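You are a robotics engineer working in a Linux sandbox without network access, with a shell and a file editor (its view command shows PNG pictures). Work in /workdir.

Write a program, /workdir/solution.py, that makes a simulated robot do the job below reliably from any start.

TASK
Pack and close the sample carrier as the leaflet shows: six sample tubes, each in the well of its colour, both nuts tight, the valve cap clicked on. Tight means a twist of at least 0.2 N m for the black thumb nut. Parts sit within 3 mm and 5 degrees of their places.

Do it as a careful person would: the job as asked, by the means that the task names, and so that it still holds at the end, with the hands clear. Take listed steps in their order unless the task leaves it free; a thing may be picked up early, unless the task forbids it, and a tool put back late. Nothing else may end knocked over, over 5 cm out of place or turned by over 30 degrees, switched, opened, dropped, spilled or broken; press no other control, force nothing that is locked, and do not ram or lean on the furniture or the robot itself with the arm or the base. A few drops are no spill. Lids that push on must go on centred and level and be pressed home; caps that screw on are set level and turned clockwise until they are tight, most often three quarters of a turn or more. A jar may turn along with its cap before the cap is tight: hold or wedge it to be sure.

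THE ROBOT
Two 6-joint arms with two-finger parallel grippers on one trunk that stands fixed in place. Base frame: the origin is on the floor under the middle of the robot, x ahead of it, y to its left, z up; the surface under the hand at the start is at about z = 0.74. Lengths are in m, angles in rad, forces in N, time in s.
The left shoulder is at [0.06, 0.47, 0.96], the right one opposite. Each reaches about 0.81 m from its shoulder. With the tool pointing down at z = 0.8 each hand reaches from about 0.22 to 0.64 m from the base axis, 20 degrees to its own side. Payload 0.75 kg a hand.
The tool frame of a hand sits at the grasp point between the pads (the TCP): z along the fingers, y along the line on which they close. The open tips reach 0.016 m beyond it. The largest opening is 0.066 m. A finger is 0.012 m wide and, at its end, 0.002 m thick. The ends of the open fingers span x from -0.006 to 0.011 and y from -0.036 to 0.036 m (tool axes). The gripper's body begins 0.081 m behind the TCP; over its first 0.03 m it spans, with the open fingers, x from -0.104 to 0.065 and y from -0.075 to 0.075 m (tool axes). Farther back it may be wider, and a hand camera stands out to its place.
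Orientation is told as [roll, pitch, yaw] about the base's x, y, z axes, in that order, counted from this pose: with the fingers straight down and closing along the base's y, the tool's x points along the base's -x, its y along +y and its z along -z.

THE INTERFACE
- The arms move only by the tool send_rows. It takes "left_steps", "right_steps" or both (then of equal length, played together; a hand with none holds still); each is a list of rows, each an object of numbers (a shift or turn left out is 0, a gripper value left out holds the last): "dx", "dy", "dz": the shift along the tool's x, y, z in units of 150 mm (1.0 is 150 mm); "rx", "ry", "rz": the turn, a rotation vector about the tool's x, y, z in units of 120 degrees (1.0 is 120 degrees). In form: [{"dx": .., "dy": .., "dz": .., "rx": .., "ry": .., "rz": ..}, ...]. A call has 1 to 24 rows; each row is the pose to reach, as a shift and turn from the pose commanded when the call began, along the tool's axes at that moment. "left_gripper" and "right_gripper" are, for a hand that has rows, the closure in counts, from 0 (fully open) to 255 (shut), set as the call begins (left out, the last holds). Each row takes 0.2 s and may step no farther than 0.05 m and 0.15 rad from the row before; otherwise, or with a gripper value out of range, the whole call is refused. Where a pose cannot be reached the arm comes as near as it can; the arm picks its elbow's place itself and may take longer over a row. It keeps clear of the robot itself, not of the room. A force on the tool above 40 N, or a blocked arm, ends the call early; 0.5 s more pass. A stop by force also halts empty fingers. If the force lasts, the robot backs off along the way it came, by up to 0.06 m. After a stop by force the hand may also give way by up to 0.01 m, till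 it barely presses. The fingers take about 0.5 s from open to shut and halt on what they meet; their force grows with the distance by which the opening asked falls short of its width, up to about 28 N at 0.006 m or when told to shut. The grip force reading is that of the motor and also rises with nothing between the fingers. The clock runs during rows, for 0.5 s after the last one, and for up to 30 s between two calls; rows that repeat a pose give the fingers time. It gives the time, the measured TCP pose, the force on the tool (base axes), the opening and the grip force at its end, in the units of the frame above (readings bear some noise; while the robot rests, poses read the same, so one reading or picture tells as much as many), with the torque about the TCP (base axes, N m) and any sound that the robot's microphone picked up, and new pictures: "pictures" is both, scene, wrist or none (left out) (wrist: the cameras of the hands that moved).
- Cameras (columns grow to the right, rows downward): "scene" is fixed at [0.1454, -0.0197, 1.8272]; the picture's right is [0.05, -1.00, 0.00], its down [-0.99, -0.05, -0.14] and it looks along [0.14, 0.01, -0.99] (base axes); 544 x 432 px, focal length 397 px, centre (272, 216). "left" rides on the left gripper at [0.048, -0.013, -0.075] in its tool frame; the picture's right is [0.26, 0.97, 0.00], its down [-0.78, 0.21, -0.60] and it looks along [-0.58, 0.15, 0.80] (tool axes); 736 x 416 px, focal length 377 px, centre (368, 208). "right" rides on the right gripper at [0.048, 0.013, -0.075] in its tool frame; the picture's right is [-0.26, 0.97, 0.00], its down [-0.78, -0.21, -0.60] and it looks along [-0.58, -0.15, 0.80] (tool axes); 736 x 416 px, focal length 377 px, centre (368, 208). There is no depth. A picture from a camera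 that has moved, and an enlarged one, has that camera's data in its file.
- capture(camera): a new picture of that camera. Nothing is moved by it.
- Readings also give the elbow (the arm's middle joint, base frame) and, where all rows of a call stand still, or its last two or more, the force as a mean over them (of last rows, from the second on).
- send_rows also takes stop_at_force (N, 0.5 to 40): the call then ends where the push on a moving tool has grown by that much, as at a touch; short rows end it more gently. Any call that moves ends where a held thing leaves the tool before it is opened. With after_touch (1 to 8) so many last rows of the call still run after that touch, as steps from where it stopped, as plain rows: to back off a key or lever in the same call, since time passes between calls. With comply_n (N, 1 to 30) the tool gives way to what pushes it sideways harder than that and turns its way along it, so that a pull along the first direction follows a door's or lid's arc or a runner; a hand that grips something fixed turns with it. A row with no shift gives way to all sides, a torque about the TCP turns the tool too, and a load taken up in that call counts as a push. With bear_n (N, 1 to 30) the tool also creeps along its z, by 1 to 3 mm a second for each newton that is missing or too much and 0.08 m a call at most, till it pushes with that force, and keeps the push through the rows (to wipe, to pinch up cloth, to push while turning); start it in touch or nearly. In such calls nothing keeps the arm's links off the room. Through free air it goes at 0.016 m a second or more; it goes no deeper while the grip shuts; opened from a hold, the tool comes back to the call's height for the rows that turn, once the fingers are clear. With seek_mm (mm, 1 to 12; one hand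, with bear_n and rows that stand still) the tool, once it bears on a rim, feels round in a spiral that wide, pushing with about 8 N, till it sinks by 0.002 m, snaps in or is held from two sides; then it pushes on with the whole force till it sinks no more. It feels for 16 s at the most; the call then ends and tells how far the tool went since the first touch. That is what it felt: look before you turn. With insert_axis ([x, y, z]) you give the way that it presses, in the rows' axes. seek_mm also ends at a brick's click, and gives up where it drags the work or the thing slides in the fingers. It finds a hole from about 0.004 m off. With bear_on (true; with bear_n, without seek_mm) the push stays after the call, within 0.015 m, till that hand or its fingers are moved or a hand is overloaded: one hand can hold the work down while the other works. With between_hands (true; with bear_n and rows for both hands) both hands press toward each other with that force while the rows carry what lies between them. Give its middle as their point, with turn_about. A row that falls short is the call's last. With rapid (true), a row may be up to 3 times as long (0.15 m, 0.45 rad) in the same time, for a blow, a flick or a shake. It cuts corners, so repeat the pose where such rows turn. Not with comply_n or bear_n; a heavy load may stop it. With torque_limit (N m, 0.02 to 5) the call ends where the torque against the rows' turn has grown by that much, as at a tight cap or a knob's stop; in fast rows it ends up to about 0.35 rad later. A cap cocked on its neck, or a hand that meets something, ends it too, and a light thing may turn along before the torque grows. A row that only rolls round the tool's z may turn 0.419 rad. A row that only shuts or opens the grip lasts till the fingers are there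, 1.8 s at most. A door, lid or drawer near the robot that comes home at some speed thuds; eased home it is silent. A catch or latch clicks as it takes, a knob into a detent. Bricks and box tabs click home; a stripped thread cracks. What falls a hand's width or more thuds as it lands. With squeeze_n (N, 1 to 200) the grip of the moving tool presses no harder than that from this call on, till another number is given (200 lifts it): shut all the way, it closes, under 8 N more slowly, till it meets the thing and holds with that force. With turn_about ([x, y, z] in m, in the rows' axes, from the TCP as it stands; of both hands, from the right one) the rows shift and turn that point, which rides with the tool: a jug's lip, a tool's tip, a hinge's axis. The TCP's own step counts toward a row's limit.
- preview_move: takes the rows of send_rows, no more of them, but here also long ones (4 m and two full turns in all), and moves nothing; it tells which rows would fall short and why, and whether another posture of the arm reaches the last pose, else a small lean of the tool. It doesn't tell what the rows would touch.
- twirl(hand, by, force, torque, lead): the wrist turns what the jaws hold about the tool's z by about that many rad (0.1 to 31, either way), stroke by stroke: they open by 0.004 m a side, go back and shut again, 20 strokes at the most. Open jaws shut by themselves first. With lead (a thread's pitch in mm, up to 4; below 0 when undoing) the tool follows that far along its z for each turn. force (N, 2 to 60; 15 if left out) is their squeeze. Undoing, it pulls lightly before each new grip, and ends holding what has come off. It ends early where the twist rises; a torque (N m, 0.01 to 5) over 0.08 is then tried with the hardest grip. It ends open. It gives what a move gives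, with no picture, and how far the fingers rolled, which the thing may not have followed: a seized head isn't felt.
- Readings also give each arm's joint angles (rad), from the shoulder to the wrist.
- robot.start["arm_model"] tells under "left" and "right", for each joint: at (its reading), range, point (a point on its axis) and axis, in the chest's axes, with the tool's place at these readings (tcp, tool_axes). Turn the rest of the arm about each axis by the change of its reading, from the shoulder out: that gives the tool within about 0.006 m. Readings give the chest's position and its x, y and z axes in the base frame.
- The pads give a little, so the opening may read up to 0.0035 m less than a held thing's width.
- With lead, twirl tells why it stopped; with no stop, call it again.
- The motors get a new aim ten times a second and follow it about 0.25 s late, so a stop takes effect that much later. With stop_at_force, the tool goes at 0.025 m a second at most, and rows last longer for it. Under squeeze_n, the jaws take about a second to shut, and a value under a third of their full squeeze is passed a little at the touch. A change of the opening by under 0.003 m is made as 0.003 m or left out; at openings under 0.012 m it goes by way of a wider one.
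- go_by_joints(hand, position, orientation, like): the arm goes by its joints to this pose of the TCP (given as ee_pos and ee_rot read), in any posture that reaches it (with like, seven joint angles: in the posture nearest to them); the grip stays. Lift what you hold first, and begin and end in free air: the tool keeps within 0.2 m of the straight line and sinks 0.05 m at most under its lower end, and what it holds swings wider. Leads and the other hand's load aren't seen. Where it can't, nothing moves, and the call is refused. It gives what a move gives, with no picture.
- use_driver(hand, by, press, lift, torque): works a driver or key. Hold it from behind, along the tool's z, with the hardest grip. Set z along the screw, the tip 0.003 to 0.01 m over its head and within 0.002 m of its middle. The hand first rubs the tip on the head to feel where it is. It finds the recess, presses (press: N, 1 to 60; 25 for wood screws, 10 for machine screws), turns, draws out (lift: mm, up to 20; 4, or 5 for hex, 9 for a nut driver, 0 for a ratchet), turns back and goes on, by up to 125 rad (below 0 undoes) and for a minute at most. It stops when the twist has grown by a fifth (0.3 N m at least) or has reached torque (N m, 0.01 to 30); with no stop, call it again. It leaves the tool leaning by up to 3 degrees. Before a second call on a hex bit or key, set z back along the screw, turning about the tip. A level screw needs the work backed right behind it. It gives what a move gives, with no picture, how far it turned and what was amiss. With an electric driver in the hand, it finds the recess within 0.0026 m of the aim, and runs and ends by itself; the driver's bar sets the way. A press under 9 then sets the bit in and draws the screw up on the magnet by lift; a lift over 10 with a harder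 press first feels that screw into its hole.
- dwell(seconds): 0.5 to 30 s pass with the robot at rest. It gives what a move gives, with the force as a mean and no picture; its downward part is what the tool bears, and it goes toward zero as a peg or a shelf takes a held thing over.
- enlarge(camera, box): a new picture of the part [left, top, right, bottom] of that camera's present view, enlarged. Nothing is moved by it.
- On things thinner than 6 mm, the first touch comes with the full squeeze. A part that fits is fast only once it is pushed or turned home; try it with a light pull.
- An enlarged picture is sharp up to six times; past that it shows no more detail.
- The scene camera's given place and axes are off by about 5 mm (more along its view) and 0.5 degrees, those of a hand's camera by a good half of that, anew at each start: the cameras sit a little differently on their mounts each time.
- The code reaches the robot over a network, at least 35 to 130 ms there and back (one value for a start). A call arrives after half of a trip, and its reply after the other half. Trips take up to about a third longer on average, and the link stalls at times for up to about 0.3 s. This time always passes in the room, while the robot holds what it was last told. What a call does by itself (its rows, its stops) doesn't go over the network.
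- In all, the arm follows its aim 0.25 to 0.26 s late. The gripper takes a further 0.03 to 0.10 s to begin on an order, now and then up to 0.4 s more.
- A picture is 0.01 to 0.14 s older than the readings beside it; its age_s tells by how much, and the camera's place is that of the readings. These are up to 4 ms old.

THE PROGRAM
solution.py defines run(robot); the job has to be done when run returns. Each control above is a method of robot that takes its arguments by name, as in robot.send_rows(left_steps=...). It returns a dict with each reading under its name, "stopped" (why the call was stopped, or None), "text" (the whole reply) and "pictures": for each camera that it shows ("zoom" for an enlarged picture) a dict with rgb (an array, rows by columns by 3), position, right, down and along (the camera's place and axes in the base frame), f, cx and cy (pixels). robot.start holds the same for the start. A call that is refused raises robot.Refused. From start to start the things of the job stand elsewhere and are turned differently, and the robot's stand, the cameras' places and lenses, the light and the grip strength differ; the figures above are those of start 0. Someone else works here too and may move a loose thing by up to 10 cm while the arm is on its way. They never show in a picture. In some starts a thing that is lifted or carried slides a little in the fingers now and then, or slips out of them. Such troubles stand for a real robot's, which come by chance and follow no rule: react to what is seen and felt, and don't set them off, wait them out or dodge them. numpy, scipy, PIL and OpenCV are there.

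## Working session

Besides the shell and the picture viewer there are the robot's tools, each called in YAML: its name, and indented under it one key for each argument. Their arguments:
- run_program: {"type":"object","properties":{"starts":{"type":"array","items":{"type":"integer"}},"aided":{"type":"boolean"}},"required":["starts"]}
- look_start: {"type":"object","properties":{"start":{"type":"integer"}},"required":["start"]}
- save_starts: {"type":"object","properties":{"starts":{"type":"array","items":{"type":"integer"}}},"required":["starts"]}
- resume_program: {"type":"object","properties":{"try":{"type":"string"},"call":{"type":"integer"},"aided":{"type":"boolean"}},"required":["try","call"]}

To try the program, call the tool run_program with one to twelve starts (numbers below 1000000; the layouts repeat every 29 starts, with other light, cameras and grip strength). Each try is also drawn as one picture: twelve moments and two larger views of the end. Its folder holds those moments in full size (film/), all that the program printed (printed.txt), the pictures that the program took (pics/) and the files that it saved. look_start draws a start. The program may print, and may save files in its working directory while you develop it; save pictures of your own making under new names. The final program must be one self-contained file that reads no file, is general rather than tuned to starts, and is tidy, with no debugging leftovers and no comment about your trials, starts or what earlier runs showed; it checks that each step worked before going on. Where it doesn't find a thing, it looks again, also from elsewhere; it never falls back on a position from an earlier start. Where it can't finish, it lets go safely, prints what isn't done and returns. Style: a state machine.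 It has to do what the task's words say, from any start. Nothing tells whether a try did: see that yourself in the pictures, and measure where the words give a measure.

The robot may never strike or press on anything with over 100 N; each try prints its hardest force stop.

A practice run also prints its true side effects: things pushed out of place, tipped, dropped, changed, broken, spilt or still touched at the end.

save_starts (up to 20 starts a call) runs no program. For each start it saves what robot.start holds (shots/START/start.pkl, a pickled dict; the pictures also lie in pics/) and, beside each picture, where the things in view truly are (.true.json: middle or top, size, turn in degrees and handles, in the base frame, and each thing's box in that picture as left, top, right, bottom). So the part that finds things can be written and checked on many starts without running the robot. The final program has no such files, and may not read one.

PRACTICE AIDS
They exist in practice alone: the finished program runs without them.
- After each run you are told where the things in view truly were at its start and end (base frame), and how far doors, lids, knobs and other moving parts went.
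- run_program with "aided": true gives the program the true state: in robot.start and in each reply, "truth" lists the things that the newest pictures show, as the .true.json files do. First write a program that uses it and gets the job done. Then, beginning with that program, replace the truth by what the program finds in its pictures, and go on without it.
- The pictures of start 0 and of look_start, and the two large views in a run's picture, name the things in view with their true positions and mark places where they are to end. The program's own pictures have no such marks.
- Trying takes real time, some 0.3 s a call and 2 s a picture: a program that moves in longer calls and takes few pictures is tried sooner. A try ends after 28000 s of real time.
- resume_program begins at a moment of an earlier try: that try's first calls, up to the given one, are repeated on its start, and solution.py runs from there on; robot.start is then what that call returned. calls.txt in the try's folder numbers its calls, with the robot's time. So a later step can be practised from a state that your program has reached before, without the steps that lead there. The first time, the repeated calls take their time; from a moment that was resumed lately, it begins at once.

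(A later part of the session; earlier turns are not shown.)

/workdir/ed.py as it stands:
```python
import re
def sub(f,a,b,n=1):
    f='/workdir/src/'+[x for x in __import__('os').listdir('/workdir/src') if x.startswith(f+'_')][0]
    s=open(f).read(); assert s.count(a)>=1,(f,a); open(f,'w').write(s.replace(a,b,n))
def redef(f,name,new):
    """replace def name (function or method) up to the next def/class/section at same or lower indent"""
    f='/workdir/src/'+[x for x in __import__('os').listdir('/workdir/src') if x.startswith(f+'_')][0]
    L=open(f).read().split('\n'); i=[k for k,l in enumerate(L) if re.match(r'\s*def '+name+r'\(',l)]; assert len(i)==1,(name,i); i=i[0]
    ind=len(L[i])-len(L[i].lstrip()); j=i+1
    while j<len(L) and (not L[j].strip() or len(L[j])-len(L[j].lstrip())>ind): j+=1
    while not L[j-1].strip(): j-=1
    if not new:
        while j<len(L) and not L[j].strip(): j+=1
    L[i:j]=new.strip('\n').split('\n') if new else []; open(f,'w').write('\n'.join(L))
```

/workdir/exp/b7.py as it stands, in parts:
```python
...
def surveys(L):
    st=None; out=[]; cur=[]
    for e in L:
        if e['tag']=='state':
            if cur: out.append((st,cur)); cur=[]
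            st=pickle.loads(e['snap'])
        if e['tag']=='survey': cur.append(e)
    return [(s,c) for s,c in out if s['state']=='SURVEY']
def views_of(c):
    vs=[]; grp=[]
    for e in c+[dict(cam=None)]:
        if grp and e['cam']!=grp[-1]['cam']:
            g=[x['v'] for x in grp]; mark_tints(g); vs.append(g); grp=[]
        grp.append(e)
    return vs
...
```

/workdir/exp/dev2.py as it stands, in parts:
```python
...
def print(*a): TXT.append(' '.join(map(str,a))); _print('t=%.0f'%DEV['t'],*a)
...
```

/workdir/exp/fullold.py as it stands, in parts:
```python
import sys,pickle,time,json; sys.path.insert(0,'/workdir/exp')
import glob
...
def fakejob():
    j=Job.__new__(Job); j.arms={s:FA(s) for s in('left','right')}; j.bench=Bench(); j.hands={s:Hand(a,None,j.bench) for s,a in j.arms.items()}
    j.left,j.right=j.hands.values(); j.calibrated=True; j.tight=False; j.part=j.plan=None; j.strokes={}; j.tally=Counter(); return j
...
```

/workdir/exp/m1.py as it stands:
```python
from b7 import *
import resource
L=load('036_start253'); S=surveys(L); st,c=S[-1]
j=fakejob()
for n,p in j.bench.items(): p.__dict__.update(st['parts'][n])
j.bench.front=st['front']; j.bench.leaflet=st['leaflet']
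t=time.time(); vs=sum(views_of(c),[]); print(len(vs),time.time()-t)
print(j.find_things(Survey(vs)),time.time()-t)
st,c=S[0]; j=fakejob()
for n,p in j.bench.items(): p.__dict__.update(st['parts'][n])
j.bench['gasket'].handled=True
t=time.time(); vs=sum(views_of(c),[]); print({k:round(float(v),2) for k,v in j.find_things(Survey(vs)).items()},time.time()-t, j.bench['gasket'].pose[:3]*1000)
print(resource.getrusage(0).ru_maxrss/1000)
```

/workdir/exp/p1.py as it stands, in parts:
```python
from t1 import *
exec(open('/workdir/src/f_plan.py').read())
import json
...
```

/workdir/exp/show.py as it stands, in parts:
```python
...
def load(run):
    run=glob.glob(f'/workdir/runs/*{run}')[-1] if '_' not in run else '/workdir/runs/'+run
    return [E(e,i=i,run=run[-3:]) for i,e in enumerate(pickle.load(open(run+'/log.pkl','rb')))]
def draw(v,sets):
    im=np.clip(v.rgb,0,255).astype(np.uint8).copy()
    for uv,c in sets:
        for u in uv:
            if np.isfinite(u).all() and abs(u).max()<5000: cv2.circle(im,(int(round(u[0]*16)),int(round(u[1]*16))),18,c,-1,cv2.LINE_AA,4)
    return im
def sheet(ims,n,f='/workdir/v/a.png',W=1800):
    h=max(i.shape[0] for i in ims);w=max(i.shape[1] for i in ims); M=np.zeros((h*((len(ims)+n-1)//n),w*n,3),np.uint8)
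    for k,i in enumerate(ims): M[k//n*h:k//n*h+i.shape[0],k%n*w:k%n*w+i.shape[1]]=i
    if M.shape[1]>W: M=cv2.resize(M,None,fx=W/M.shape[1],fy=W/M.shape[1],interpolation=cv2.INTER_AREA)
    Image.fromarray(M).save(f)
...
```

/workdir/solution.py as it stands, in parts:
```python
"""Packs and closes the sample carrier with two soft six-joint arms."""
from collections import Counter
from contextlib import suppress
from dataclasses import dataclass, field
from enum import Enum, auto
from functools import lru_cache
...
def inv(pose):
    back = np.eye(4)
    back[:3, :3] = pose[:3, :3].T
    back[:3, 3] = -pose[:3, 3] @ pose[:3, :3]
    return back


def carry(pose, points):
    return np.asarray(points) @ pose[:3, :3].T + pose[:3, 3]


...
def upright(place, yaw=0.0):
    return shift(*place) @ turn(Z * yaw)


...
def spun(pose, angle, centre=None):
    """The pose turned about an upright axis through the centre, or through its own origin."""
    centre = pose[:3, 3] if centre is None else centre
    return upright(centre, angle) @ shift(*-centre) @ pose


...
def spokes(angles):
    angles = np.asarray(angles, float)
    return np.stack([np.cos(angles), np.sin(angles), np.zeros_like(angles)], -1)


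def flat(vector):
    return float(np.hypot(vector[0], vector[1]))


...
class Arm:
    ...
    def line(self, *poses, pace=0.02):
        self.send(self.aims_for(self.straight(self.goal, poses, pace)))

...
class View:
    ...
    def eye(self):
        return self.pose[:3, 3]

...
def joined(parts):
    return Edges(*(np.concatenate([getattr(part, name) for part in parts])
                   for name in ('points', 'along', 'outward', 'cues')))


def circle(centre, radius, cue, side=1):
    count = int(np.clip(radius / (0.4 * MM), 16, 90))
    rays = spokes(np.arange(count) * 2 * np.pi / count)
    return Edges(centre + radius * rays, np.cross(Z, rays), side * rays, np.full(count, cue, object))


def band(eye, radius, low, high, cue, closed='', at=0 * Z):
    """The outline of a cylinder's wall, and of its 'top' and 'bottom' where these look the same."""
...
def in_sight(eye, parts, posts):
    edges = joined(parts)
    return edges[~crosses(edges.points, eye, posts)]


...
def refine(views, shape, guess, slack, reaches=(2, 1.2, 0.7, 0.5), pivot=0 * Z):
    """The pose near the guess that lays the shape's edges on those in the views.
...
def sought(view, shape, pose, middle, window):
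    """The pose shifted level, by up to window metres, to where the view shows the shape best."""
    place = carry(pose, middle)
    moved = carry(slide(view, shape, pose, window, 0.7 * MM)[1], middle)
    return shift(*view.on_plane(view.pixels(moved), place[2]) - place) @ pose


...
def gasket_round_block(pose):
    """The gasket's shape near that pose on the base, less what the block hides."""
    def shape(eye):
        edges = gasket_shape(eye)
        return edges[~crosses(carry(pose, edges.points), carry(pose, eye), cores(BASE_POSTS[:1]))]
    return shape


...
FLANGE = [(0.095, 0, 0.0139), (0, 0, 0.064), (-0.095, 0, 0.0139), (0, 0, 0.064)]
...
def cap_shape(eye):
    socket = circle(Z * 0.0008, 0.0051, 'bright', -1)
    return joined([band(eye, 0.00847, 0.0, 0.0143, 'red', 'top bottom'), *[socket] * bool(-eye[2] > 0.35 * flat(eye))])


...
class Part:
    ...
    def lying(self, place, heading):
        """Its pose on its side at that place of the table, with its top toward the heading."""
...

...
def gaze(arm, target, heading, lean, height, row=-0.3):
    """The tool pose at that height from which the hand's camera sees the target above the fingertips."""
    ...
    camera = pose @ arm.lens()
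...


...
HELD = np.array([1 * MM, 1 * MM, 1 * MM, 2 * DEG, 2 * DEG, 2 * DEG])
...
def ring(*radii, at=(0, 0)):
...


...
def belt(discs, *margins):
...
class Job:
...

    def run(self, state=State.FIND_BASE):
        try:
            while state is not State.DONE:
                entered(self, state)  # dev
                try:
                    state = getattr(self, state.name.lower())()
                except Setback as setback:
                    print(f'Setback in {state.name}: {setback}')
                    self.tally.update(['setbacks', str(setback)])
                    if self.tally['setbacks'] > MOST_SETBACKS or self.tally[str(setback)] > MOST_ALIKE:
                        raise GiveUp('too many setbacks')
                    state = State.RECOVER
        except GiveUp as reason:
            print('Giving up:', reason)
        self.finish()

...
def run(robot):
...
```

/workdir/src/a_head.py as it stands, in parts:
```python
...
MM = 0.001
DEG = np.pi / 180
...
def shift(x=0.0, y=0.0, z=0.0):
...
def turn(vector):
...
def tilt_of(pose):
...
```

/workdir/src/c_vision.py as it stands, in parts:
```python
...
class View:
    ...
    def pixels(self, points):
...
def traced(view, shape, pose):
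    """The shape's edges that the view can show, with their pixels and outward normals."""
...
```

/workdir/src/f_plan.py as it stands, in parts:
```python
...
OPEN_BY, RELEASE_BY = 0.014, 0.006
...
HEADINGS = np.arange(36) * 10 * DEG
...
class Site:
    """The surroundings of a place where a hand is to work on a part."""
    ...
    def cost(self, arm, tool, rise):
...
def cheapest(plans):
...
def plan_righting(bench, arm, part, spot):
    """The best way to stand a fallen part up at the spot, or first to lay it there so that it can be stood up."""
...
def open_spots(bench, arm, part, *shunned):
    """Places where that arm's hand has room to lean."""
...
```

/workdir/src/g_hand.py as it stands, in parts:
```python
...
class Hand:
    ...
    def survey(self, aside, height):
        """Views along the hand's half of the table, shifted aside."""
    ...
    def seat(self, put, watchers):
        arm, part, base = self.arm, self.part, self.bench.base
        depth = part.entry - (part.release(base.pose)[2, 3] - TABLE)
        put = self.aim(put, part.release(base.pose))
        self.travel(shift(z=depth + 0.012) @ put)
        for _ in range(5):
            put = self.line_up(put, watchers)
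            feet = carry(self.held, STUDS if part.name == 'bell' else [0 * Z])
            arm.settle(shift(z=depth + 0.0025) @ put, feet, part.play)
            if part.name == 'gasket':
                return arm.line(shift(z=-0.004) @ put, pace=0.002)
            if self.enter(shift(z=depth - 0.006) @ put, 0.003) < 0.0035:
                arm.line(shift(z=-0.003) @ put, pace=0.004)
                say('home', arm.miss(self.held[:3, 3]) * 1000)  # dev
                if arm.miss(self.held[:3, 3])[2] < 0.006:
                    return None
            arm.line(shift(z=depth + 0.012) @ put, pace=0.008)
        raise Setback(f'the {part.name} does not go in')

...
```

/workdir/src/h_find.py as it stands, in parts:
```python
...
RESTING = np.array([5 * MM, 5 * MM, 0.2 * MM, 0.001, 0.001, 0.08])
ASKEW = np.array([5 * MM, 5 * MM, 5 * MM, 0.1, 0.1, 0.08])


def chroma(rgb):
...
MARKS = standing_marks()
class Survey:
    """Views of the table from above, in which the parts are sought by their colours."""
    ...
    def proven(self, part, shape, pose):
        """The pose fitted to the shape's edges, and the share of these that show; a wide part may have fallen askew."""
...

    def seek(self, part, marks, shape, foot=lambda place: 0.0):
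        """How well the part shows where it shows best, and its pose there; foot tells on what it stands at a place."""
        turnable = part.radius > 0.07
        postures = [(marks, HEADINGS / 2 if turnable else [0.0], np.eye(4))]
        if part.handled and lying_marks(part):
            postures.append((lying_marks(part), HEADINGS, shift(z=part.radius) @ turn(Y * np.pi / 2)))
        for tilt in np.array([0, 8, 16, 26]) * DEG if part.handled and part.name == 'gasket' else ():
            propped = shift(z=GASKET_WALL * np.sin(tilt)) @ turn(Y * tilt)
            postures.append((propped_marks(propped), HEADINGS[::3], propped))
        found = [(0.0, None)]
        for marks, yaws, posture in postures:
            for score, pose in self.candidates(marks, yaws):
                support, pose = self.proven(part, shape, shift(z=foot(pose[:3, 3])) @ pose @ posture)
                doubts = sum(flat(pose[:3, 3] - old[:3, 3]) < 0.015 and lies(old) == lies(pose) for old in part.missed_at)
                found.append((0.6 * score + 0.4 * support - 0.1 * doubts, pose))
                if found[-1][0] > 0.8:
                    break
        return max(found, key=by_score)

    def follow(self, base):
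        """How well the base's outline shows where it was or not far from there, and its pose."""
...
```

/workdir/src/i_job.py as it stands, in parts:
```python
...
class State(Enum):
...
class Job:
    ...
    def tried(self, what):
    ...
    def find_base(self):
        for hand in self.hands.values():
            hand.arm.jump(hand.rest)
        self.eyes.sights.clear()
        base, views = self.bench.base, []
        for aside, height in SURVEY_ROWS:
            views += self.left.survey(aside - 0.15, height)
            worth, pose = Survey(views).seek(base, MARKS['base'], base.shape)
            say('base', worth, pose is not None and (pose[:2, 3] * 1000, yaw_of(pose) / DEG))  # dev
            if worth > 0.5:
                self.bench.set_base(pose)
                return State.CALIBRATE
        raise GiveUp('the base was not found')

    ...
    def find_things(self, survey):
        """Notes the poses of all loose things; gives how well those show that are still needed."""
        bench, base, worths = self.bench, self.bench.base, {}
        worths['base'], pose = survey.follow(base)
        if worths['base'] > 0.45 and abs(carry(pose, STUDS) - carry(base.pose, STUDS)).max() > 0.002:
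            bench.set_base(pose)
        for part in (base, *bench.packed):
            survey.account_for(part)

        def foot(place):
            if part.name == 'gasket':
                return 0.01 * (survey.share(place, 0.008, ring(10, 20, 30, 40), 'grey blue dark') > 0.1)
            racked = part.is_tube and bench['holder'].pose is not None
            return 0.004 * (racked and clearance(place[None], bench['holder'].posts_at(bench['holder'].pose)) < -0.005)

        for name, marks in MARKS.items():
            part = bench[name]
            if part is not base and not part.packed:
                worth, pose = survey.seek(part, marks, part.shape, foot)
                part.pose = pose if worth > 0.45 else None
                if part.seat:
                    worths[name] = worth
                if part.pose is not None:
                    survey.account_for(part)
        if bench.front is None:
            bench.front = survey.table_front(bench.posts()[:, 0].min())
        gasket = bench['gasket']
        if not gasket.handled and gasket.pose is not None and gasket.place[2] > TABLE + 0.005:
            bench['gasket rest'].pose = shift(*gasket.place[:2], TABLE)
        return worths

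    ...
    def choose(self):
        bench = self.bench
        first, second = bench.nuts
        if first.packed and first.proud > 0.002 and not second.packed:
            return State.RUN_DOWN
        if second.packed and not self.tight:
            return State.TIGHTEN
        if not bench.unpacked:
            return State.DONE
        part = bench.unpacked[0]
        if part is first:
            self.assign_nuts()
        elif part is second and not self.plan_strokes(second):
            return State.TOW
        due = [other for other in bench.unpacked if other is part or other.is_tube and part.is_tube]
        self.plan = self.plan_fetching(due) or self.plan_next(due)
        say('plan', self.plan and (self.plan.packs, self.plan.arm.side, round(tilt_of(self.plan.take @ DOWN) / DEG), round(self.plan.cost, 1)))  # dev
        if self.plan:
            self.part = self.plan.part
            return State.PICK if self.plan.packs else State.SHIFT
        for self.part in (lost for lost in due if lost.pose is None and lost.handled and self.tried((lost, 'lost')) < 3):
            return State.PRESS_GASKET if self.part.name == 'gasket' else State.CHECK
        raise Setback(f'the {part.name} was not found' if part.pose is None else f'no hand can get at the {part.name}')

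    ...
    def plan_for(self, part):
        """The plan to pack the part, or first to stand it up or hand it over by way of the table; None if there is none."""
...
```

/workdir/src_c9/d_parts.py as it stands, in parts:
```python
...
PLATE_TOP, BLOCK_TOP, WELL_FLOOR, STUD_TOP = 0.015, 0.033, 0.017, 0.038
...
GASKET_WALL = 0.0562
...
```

View /workdir/runs/037_start248/film.png

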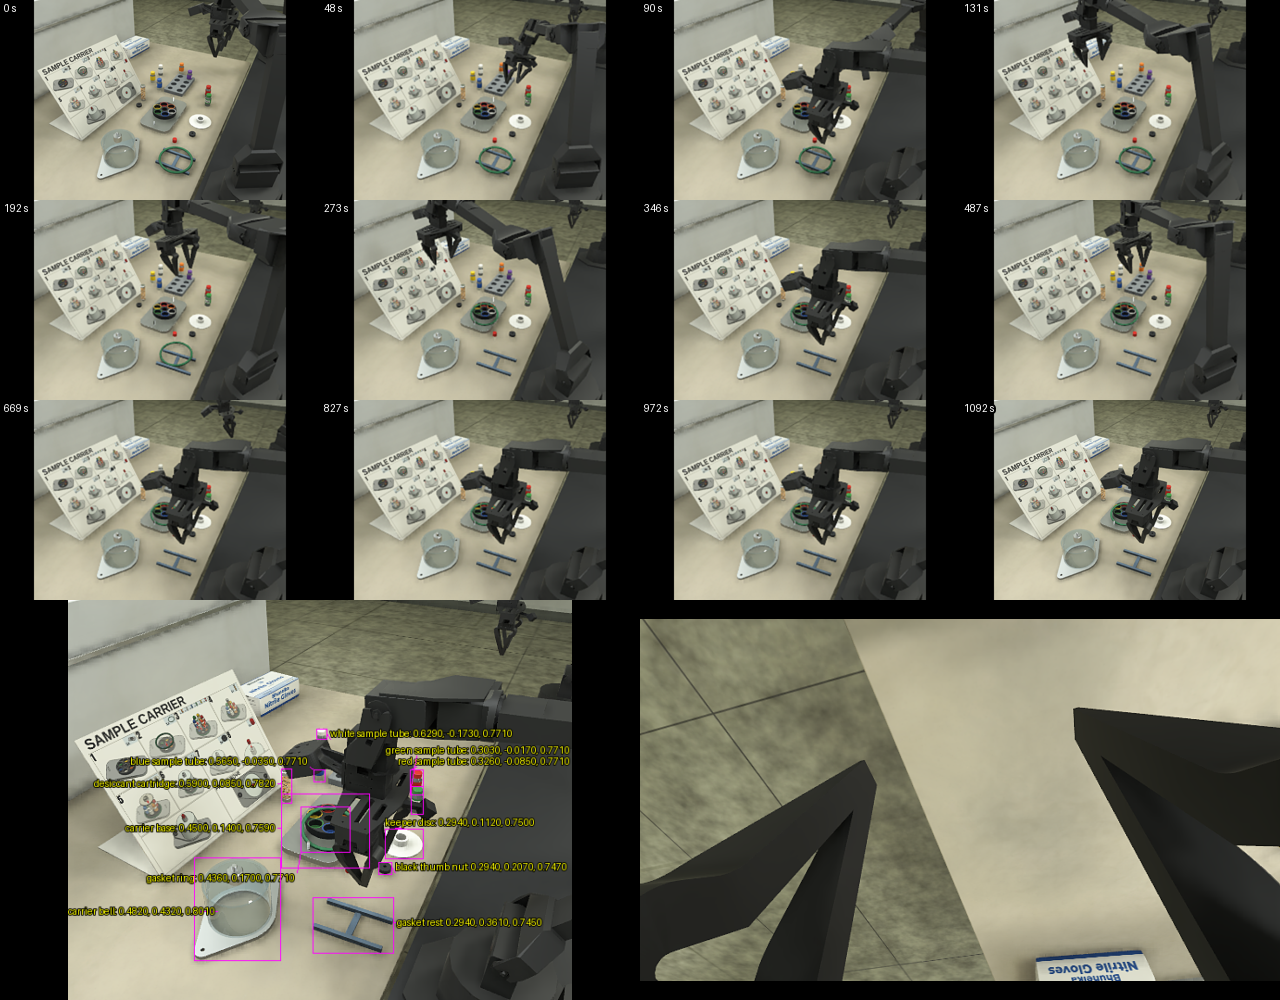

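```bash
cd /workdir; cat > /tmp/e2.py <<'EOF'
import sys; sys.path.insert(0,'/workdir/exp'); sys.path.insert(0,'/workdir')
from ed import *
sub('h', """        for tilt in np.array([0, 8, 16, 26]) * DEG if part.handled and part.name == 'gasket' else ():
            propped = shift(z=GASKET_WALL * np.sin(tilt)) @ turn(Y * tilt)
""", """        for ground, tilt in PROPPED if part.handled and part.name == 'gasket' else ():
            propped = shift(z=ground + GASKET_WALL * np.sin(tilt * DEG)) @ turn(Y * tilt * DEG)
""")
sub('h', """ASKEW = np.array([5 * MM, 5 * MM, 5 * MM, 0.1, 0.1, 0.08])
""", """ASKEW = np.array([5 * MM, 5 * MM, 5 * MM, 0.1, 0.1, 0.08])
PROPPED = ((0, 0), (0, 8), (0, 16), (0, 26), (PLATE_TOP, 12), (PLATE_TOP, 22), (BLOCK_TOP, 0))
""")
sub('i', """        bench, base, worths = self.bench, self.bench.base, {}
        worths['base'], pose = survey.follow(base)
""", """        bench, base, gasket, worths = self.bench, self.bench.base, self.bench['gasket'], {}
        worths['base'], pose = survey.follow(base)
""")
sub('i', """            if part.name == 'gasket':
                return 0.01 * (survey.share""", """            if part is gasket:
                return 0.01 * (survey.share""")
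sub('i', """                worth, pose = survey.seek(part, marks, part.shape, foot)
""", """                may_cover_others = part is gasket and part.handled
                worth, pose = (Survey(survey.views) if may_cover_others else survey).seek(part, marks, foot)
""")
sub('i', """        gasket = bench['gasket']
        if not gasket.handled""", """        if not gasket.handled""")
sub('i', "Survey(views).seek(base, MARKS['base'], base.shape)", "Survey(views).seek(base, MARKS['base'])")
sub('h', "def seek(self, part, marks, shape, foot=lambda place: 0.0):", "def seek(self, part, marks, foot=lambda place: 0.0):")
sub('h', "support, pose = self.proven(part, shape, shift(z=foot(pose[:3, 3])) @ pose @ posture)", "support, pose = self.proven(part, part.shape, shift(z=foot(pose[:3, 3])) @ pose @ posture)")
sub('i', """        for self.part in (lost for lost in due if lost.pose is None and lost.handled and self.tried((lost, 'lost')) < 3):
            return State.PRESS_GASKET if self.part.name == 'gasket' else State.CHECK
""", """        for lost in sorted(due, key=lambda other: other.pose is not None):
            if lost.handled and self.tried((lost, 'lost')) < 3:
                self.part, lost.pose = lost, None
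                return State.PRESS_GASKET if lost.name == 'gasket' else State.CHECK
""")
EOF
python3 /tmp/e2.py; cd exp; cat > m2.py <<'EOF'
from b7 import *
ims=[]
for s in sys.argv[1:]:
  L=load('037_start'+s); S=surveys(L)
  for st,c in S[1:3]:
    j=fakejob()
    for n,p in j.bench.items(): p.__dict__.update(st['parts'][n])
    j.bench.front=st['front']; j.bench.leaflet=st['leaflet']
    t=time.time(); vs=sum(views_of(c)[:2],[]); w=j.find_things(Survey(vs)); g=j.bench['gasket']
    p=g.pose is not None and j.plan_for(g)
    print(s,{k:round(float(v),2) for k,v in w.items() if v<.65 or k=='gasket'},'%.1fs'%(time.time()-t),g.pose is not None and (g.place*1000,round(tilt_of(g.pose)/DEG,1)),p and (p.packs,round(p.cost,1)),flush=True)
    if g.pose is not None:
        v=min(vs,key=lambda v:np.linalg.norm(v.pixels(g.place)-[368,150])); im=draw(v,[(traced(v,g.shape,g.pose)[1][::3],(255,0,0))]); u=np.int32(np.clip(v.pixels(g.place)-130,0,[736-260,416-260])); ims.append(cv2.resize(im[u[1]:u[1]+260,u[0]:u[0]+260],(390,390)))
    for e in c: e.pop('v',0)
sheet(ims,4)
EOF
python3 m2.py 248 236 240 259
```

```text
248 {'gasket': 0.97} 7.1s (array([305.5, 328.9, 745.3]), np.float64(4.9)) (True, np.float64(2.1))
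248 {'gasket': 0.95} 9.9s (array([430.5, 169.3, 770.5]), np.float64(11.7)) (True, np.float64(0.8))
236 {'gasket': 0.98} 7.9s (array([402.2, 283.5, 749. ]), np.float64(8.4)) (True, np.float64(0.8))
236 {'gasket': 0.93} 7.5s (array([476.3,  98.6, 767.6]), np.float64(11.6)) (True, np.float64(0.8))
240 {'gasket': 0.97} 7.8s (array([330.7, 260.4, 747.4]), np.float64(6.9)) (True, np.float64(1.2))
240 {'gasket': 0.91} 7.4s (array([416.5,  96. , 768.3]), np.float64(13.0)) (True, np.float64(0.8))
259 {'gasket': 0.95} 8.1s (array([305. , 416.7, 751.2]), np.float64(10.6)) (True, np.float64(0.8))
259 {'gasket': 0.93} 8.4s (array([407.7, 259.3, 760.3]), np.float64(19.3)) (True, np.float64(0.7))
```

View /workdir/v/a.png

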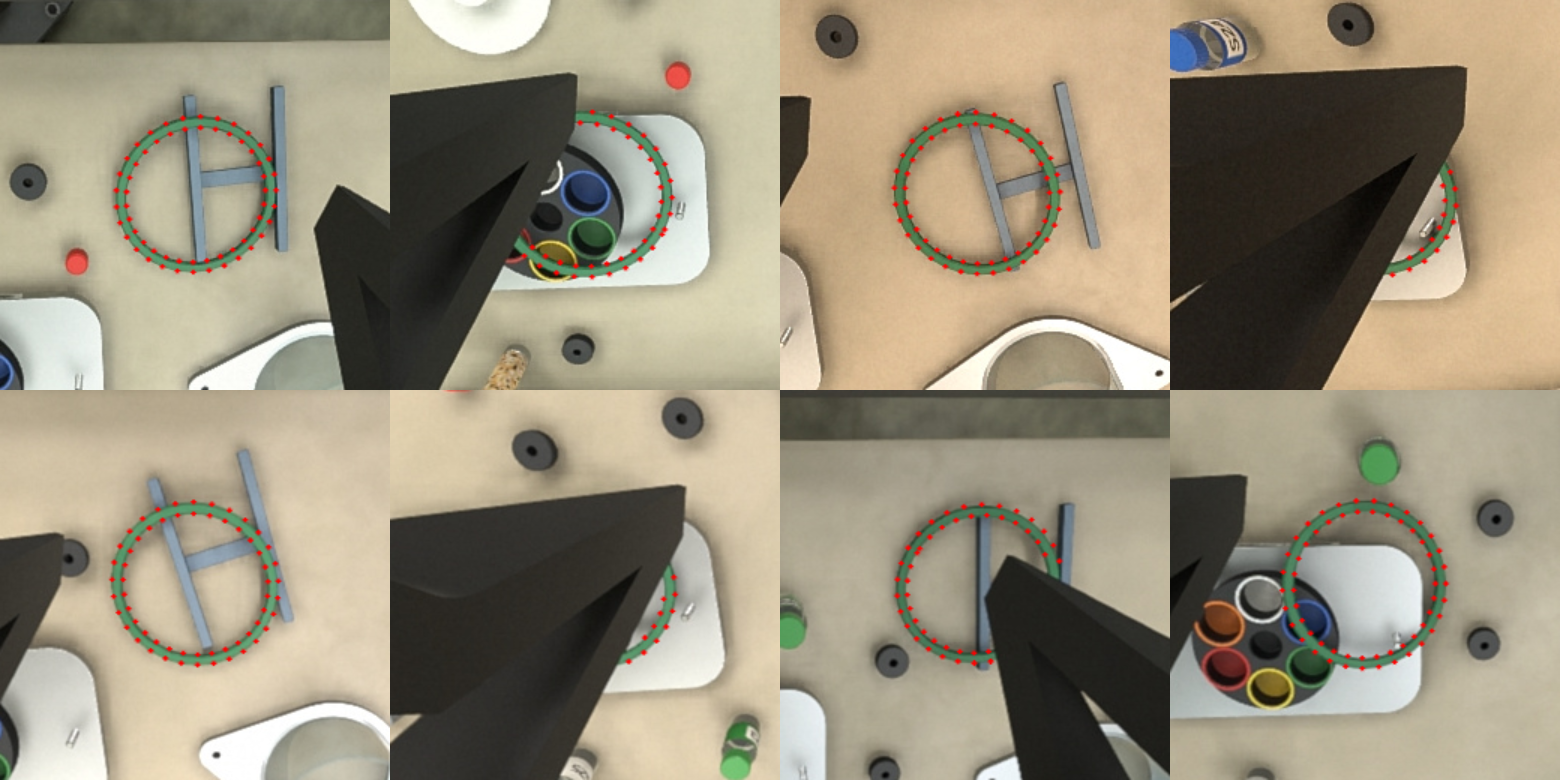

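```bash
cd /workdir; for f in $(grep -l "held thing left" runs/*/trace.txt); do echo "== $f"; grep -B8 "held thing left" $f | grep -E "^[A-Z_]+ |held thing" | cut -c1-110; done; grep -l "held thing left" runs/*/printed.txt | wc -l; ls -d runs/*/ | wc -l
```

```text
== runs/031_start193/trace.txt
CHOOSE keeper t=707 call=416 cpu=106
PICK bell t=707 call=416 cpu=107
Setback in PICK: stopped in row 5 (left hand): the held thing left the tool; the commanded pose is now the mea
== runs/032_start218/trace.txt
  stop stopped in row 20 (left hand): the held thing left the tool; 59.09 0.00
  stop stopped in row 19 (left hand): the held thing left the tool; 57.07 0.00
  stop stopped in row 19 (left hand): the held thing left the tool; 56.64 0.00
  stop stopped in row 18 (left hand): the held thing left the tool; 51.94 0.00
  stop stopped in row 18 (left hand): the held thing left the tool; 54.42 0.00
  stop stopped in row 19 (left hand): the held thing left the tool; 57.43 0.00
  stop stopped in row 20 (left hand): the held thing left the tool; 59.14 0.00
  stop stopped in row 20 (left hand): the held thing left the tool; 59.18 0.00
== runs/033_start218/trace.txt
  stop stopped in row 20 (left hand): the held thing left the tool; 58.78 0.00
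  stop stopped in row 20 (left hand): the held thing left the tool; 58.74 0.00
  stop stopped in row 20 (left hand): the held thing left the tool; 58.82 0.00
  stop stopped in row 18 (left hand): the held thing left the tool; 55.09 0.00
  stop stopped in row 20 (left hand): the held thing left the tool; 58.99 0.00
  stop stopped in row 19 (left hand): the held thing left the tool; 55.84 0.00
  stop stopped in row 19 (left hand): the held thing left the tool; 55.89 0.00
  stop stopped in row 19 (left hand): the held thing left the tool; 57.73 0.00
  stop stopped in row 19 (left hand): the held thing left the tool; 57.47 0.00
  stop stopped in row 19 (left hand): the held thing left the tool; 55.89 0.00
  stop stopped in row 20 (left hand): the held thing left the tool; 59.36 0.00
  stop stopped in row 20 (left hand): the held thing left the tool; 58.91 0.00
== runs/034_start235/trace.txt
PICK second nut t=942 call=541 cpu=50
SET_NUT second nut t=961 call=554 cpu=50
Setback in SET_NUT: stopped in row 1 (left hand): the held thing left the tool; the commanded pose is now the 
== runs/034_start239/trace.txt
PICK gasket t=149 call=95 cpu=13
SEAT gasket t=171 call=107 cpu=13
Setback in SEAT: stopped in row 5 (left hand): the held thing left the tool; the commanded pose is now the mea
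== runs/036_start251/trace.txt
  stop stopped in row 6 (left hand): the held thing left the tool;  79.40 0.00
== runs/036_start253/trace.txt
PICK bell t=577 call=389 cpu=69
SEAT bell t=607 call=403 cpu=69
Setback in SEAT: stopped in row 5 (left hand): the held thing left the tool; the commanded pose is now the mea
== runs/036_start260/trace.txt
SHIFT desiccant t=544 call=329 cpu=37
Setback in SHIFT: stopped in row 5 (right hand): the held thing left the tool; the commanded pose is now the m
PICK desiccant t=690 call=417 cpu=85
Setback in PICK: stopped in row 5 (left hand): the held thing left the tool; the commanded pose is now the mea
  stop stopped in row 18 (left hand): the held thing left the tool; 51.54 0.00
12
123
```

```bash
cd /workdir; cat > fin.sh <<'EOF'
cat src/[a-i]_*.py | grep -v '  # dev$' > solution.py
python3 -m py_compile solution.py
EOF
sh fin.sh; wc -l solution.py; python3 exp/lint.py solution.py; python3 -m pyflakes solution.py 2>&1 | head; grep -n "#" solution.py | grep -v -e "-----" | head; grep -nE "say\(|keep\(|spy\(|open\(|pickle|import " solution.py; awk 'length>135' solution.py | wc -l; awk '{ if (length>m) m=length } END {print m}' solution.py; grep -nE "^\s*\n\s*\n" solution.py | head; python3 - <<'EOF'
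import re
t=open('/workdir/solution.py').read()
print([ (t[:m.start()].count('\n')+1, len(m.group())-1) for m in re.finditer(r'\n{4,}',t)])
print([ t[:m.start()].count('\n')+1 for m in re.finditer(r'[^\n]\n\n# ------',t)])
EOF
```

```text
2390 solution.py
unused globals {'run'}
unused methods set()
unknown attrs {'SPAN', 'values', 'CORNER'}
long lines 8
python3.13: No module named pyflakes
2:from collections import Counter
3:from contextlib import suppress
4:from dataclasses import dataclass, field
5:from enum import Enum, auto
6:from functools import lru_cache
8:import cv2
9:import numpy as np
10:from scipy.optimize import linear_sum_assignment
11:from scipy.spatial.transform import Rotation
1
138
[(1355, 3)]
[658]grep: warning: stray \ before n
grep: warning: stray \ before n
```

```bash
cd /workdir; awk 'length>126 {print NR": "length": "$0}' solution.py | cut -c1-175; sed -n 655,661p solution.py; sed -n 1353,1360p solution.py
```

```text
570: 130:     found = offsets[best] + (offsets[1] - offsets[0]) * np.clip((before - after) / (2 * (before - 2 * top + after) - 1e-6), -1, 1)
658: 132:     return max((refine([view], shape, start, slack) for start in (sought(view, shape, pose, middle, window), pose)), key=by_support)
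794: 128:     return joined([band(eye, 0.0129, 0.0054, 0.0137, 'dark', 'top bottom'), in_sight(-eye, [in_sight(eye, [collar], rim)], rim),
1250: 133:         return cheapest(plan_righting(bench, arm, part, spot) for arm in arms for spot in open_spots(bench, arm, part, *shunned)[:4])
1420: 128:         tries = [(abs(turned) + 2 * abs(leant) + 4 * lifted, gaze(arm, target, heading + turned, lean + leant, height + lifted))
1456: 131:         poses = [upright(place), upright(place + 2 * middle) @ turn(X * np.pi)] + [part.lying(place, yaw) for yaw in HEADINGS[::2]]
1568: 129:             arm.line(*[shift(*spokes(angle) * (0.5 + angle / 12) * MM) @ spun(tool, np.sin(1.5 * angle) * DEG, carry(tool, foot))
1608: 128:         fit = max((refine([view], gasket_round_block(guess), seen @ guess, 2 * HELD, (4, 3, 2, 1.2, 0.7)) for guess in guesses),
1636: 129:         stud = refine([view], stud_shape, fit.pose @ shift(*foot), [MM, MM, 0.1 * MM, 0.001, 0.001, 0.001], (1.2, 0.7, 0.5, 0.3))
1809: 130:         'bell': [(8, belt(FLANGE, -5), metal, 1), (8, ring(8, at=(0.09, 0)), metal, 0.8), (8, ring(8, at=(-0.09, 0)), metal, 0.8),
1814: 138:                       (82, ring(0, 4, 8), 'not beads orange', 1), (82, ring(0, 4, 8), 'not table', 0.6), (15, ring(24, 34), 'table', 0.6),
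1838: 132:     arcs = [carry(posture, GASKET_WALL * spokes(np.r_[arc, -arc]) + Z * 0.004) for arc in np.arange(1, 180, 3).reshape(4, -1) * DEG]
1839: 133:     return [(arc[:, 2].mean() / MM, arc[:, :2], 'green', 0.7) for arc in arcs] + [(posture[2, 3] / MM, ring(30, 80), 'not green', 1)]
2029: 131:         undone = [f'the {part.name} is not packed' for part in self.bench.unpacked] + ['the nuts are not tight'] * (not self.tight)
2051: 132:             costs = [Site(self.bench, part, goal, part.width + RELEASE_BY).cost(hand.arm, goal @ inv(held), 0.05) for goal in goals]
2257: 130:         return State.SET_NUT if self.part in self.bench.nuts else State.CLICK_CAP if self.part.name == 'valve cap' else State.SEAT

def found_near(view, shape, pose, middle, window, slack):
    """The shape's fit where the view shows it best within window metres of the pose."""
    return max((refine([view], shape, start, slack) for start in (sought(view, shape, pose, middle, window), pose)), key=by_support)

# ---------------------------------------------------------------- the parts (origins under their middles)

                        plans.append(Tow(arm, path, burden + across + 0.3 * cost, swept, in_the_way))
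                break
    return cheapest(plans)



# ---------------------------------------------------------------- handling parts
```

```bash
cd /workdir; cat > /tmp/e3.py <<'EOF'
import sys; sys.path.insert(0,'/workdir/exp'); sys.path.insert(0,'/workdir')
from ed import *
sub('c', """    found = offsets[best] + (offsets[1] - offsets[0]) * np.clip((before - after) / (2 * (before - 2 * top + after) - 1e-6), -1, 1)
""", """    between = np.clip((before - after) / (2 * (before - 2 * top + after) - 1e-6), -1, 1)
    found = offsets[best] + (offsets[1] - offsets[0]) * between
""")
sub('c', """    return max((refine([view], shape, start, slack) for start in (sought(view, shape, pose, middle, window), pose)), key=by_support)
""", """    starts = sought(view, shape, pose, middle, window), pose
    return max((refine([view], shape, start, slack) for start in starts), key=by_support)

""")
sub('d', """    return joined([band(eye, 0.0129, 0.0054, 0.0137, 'dark', 'top bottom'), in_sight(-eye, [in_sight(eye, [collar], rim)], rim),
                   *[hole] * bool(abs(eye[2] - 0.007) > 0.35 * flat(eye))])
""", """    parts = [band(eye, 0.0129, 0.0054, 0.0137, 'dark', 'top bottom'), in_sight(-eye, [in_sight(eye, [collar], rim)], rim)]
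    return joined(parts + [hole] if abs(eye[2] - 0.007) > 0.35 * flat(eye) else parts)
""")
sub('d', """    socket = circle(Z * 0.0008, 0.0051, 'bright', -1)
    return joined([band(eye, 0.00847, 0.0, 0.0143, 'red', 'top bottom'), *[socket] * bool(-eye[2] > 0.35 * flat(eye))])
""", """    wall, socket = band(eye, 0.00847, 0.0, 0.0143, 'red', 'top bottom'), circle(Z * 0.0008, 0.0051, 'bright', -1)
    return joined([wall, socket]) if -eye[2] > 0.35 * flat(eye) else wall
""")
sub('f', """        return cheapest(plan_righting(bench, arm, part, spot) for arm in arms for spot in open_spots(bench, arm, part, *shunned)[:4])
""", """        return cheapest(plan_righting(bench, arm, part, spot)
                        for arm in arms for spot in open_spots(bench, arm, part, *shunned)[:4])
""")
sub('g', """        tries = [(abs(turned) + 2 * abs(leant) + 4 * lifted, gaze(arm, target, heading + turned, lean + leant, height + lifted))
""", """        tries = [(abs(turned) + 2 * abs(leant) + 4 * lifted,
                  gaze(arm, target, heading + turned, lean + leant, height + lifted))
""")
sub('g', """        poses = [upright(place), upright(place + 2 * middle) @ turn(X * np.pi)] + [part.lying(place, yaw) for yaw in HEADINGS[::2]]
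""", """        poses = [upright(place), upright(place + 2 * middle) @ turn(X * np.pi)]
        poses += [part.lying(place, yaw) for yaw in HEADINGS[::2]]
""")
sub('g', """            arm.line(*[shift(*spokes(angle) * (0.5 + angle / 12) * MM) @ spun(tool, np.sin(1.5 * angle) * DEG, carry(tool, foot))
                       for angle in np.arange(17) * 45 * DEG], tool)
""", """            centre = carry(tool, foot)
            arm.line(*[shift(*spokes(angle) * (0.5 + angle / 12) * MM) @ spun(tool, np.sin(1.5 * angle) * DEG, centre)
                       for angle in np.arange(17) * 45 * DEG], tool)
""")
sub('g', """        fit = max((refine([view], gasket_round_block(guess), seen @ guess, 2 * HELD, (4, 3, 2, 1.2, 0.7)) for guess in guesses),
                  key=by_support)
""", """        fit = max((refine([view], gasket_round_block(guess), seen @ guess, 2 * HELD, (4, 3, 2, 1.2, 0.7))
                   for guess in guesses), key=by_support)
""")
sub('g', """        stud = refine([view], stud_shape, fit.pose @ shift(*foot), [MM, MM, 0.1 * MM, 0.001, 0.001, 0.001], (1.2, 0.7, 0.5, 0.3))
""", """        sideways = [MM, MM, 0.1 * MM, 0.001, 0.001, 0.001]
        stud = refine([view], stud_shape, fit.pose @ shift(*foot), sideways, (1.2, 0.7, 0.5, 0.3))
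""")
sub('h', """        'bell': [(8, belt(FLANGE, -5), metal, 1), (8, ring(8, at=(0.09, 0)), metal, 0.8), (8, ring(8, at=(-0.09, 0)), metal, 0.8),
                 (4, belt(FLANGE, 7), 'table', 0.8), (105, ring(0, 5, 10), metal + ' dark', 0.7)],
""", """        'bell': [(8, belt(FLANGE, -5), metal, 1), (8, ring(8, at=(0.09, 0)), metal, 0.8),
                 (8, ring(8, at=(-0.09, 0)), metal, 0.8), (4, belt(FLANGE, 7), 'table', 0.8),
                 (105, ring(0, 5, 10), metal + ' dark', 0.7)],
""")
sub('h', """(82, ring(0, 4, 8), 'not table', 0.6), (15, ring(24, 34), 'table', 0.6),
                      (50, ring(19), 'not beads orange', 0.7)],
""", """(82, ring(0, 4, 8), 'not table', 0.6),
                      (15, ring(24, 34), 'table', 0.6), (50, ring(19), 'not beads orange', 0.7)],
""")
sub('h', """    arcs = [carry(posture, GASKET_WALL * spokes(np.r_[arc, -arc]) + Z * 0.004) for arc in np.arange(1, 180, 3).reshape(4, -1) * DEG]
    return [(arc[:, 2].mean() / MM, arc[:, :2], 'green', 0.7) for arc in arcs] + [(posture[2, 3] / MM, ring(30, 80), 'not green', 1)]
""", """    sectors = np.arange(1, 180, 3).reshape(4, -1) * DEG
    arcs = [carry(posture, GASKET_WALL * spokes(np.r_[sector, -sector]) + Z * 0.004) for sector in sectors]
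    marks = [(arc[:, 2].mean() / MM, arc[:, :2], 'green', 0.7) for arc in arcs]
    return marks + [(posture[2, 3] / MM, ring(30, 80), 'not green', 1)]
""")
sub('i', """        undone = [f'the {part.name} is not packed' for part in self.bench.unpacked] + ['the nuts are not tight'] * (not self.tight)
""", """        undone = [f'the {part.name} is not packed' for part in self.bench.unpacked]
        if not self.tight:
            undone.append('the nuts are not tight')
""")
sub('i', """            costs = [Site(self.bench, part, goal, part.width + RELEASE_BY).cost(hand.arm, goal @ inv(held), 0.05) for goal in goals]
""", """            costs = [Site(self.bench, part, goal, part.width + RELEASE_BY).cost(hand.arm, goal @ inv(held), 0.05)
                     for goal in goals]
""")
sub('i', """        return State.SET_NUT if self.part in self.bench.nuts else State.CLICK_CAP if self.part.name == 'valve cap' else State.SEAT
""", """        if self.part in self.bench.nuts:
            return State.SET_NUT
        return State.CLICK_CAP if self.part.name == 'valve cap' else State.SEAT
""")
sub('i', """    def run(self, state=State.FIND_BASE):
        try:""", """    def run(self):
        state = State.FIND_BASE
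        try:""")
sub('a', '''"""Packs and closes the sample carrier with two soft six-joint arms."""''', '''"""Packs and closes the sample carrier with two soft six-joint arms.

The hand cameras find the base and learn from its wells how far the arms' readings are off. Each part is then found by
its colours and outline, measured in the fingers, set in its place and looked at there. Job is the state machine.
"""''')
p='/workdir/src/f_plan.py'; t=open(p).read().rstrip('\n')+'\n'; open(p,'w').write(t)
EOF
python3 /tmp/e3.py; sh fin.sh; python3 exp/lint.py solution.py; python3 - <<'EOF'
import re
t=open('/workdir/solution.py').read()
print([ (t[:m.start()].count('\n')+1, len(m.group())-1) for m in re.finditer(r'\n{4,}',t)])
print([ t[:m.start()].count('\n')+1 for m in re.finditer(r'[^\n]\n\n# ------',t)])
print(max(map(len,t.split('\n'))))
EOF
grep -nE "attempt|misfits" solution.py; cd exp; python3 m1.py; python3 m2.py 248; timeout 500 python3 p4.py 0 2>&1 | tail -5
```

```text
unused globals {'run'}
unused methods set()
unknown attrs {'CORNER', 'SPAN', 'values'}
long lines 0
[]
[]
126
353:        for attempt in range(6):
357:            if miss < tolerance * (1 + attempt / 4):
359:            self.trim += (0.9 if attempt == 0 else 0.5) * np.clip(self.joints(pose) - self.q, -0.015, 0.015)
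2106:            base, misfits = self.eyes.calibrate(base)
2107:        if np.median(misfits) > 2.5:
16 1.0465514659881592
{'base': np.float32(0.86396974), 'bell': np.float32(0.85560447), 'first nut': np.float32(0.8876079), 'second nut': np.float32(0.8943285), 'valve cap': np.float32(0.9145621)} 2.9796035289764404
{'base': 0.99, 'keeper': 0.94, 'bell': 0.85, 'gasket': 0.92, 'red tube': 0.8, 'yellow tube': 0.85, 'green tube': 0.78, 'blue tube': 0.82, 'orange tube': 0.83, 'desiccant': 0.62, 'white tube': 0.92, 'first nut': 0.96, 'second nut': 0.94, 'valve cap': 0.94} 9.513487577438354 [[-861.4 -508.     0.   317.5]
 [ 508.  -861.4    0.   480.1]
 [   0.     0.  1000.   750. ]]
294.8
248 {'gasket': 0.97} 7.8s (array([305.5, 328.9, 745.3]), np.float64(4.9)) (True, np.float64(2.1))
248 {'gasket': 0.95} 10.5s (array([430.5, 169.3, 770.5]), np.float64(11.7)) (True, np.float64(0.8))
0 91s  sec>l1.5! | whi>r1.4 | red>r1.4 | gre:l4.0 | des>r1.6 | kee>r2.5 | st1 l l5 a60 | sec:r1.0 | l l5 a60 | r l14 a59
```

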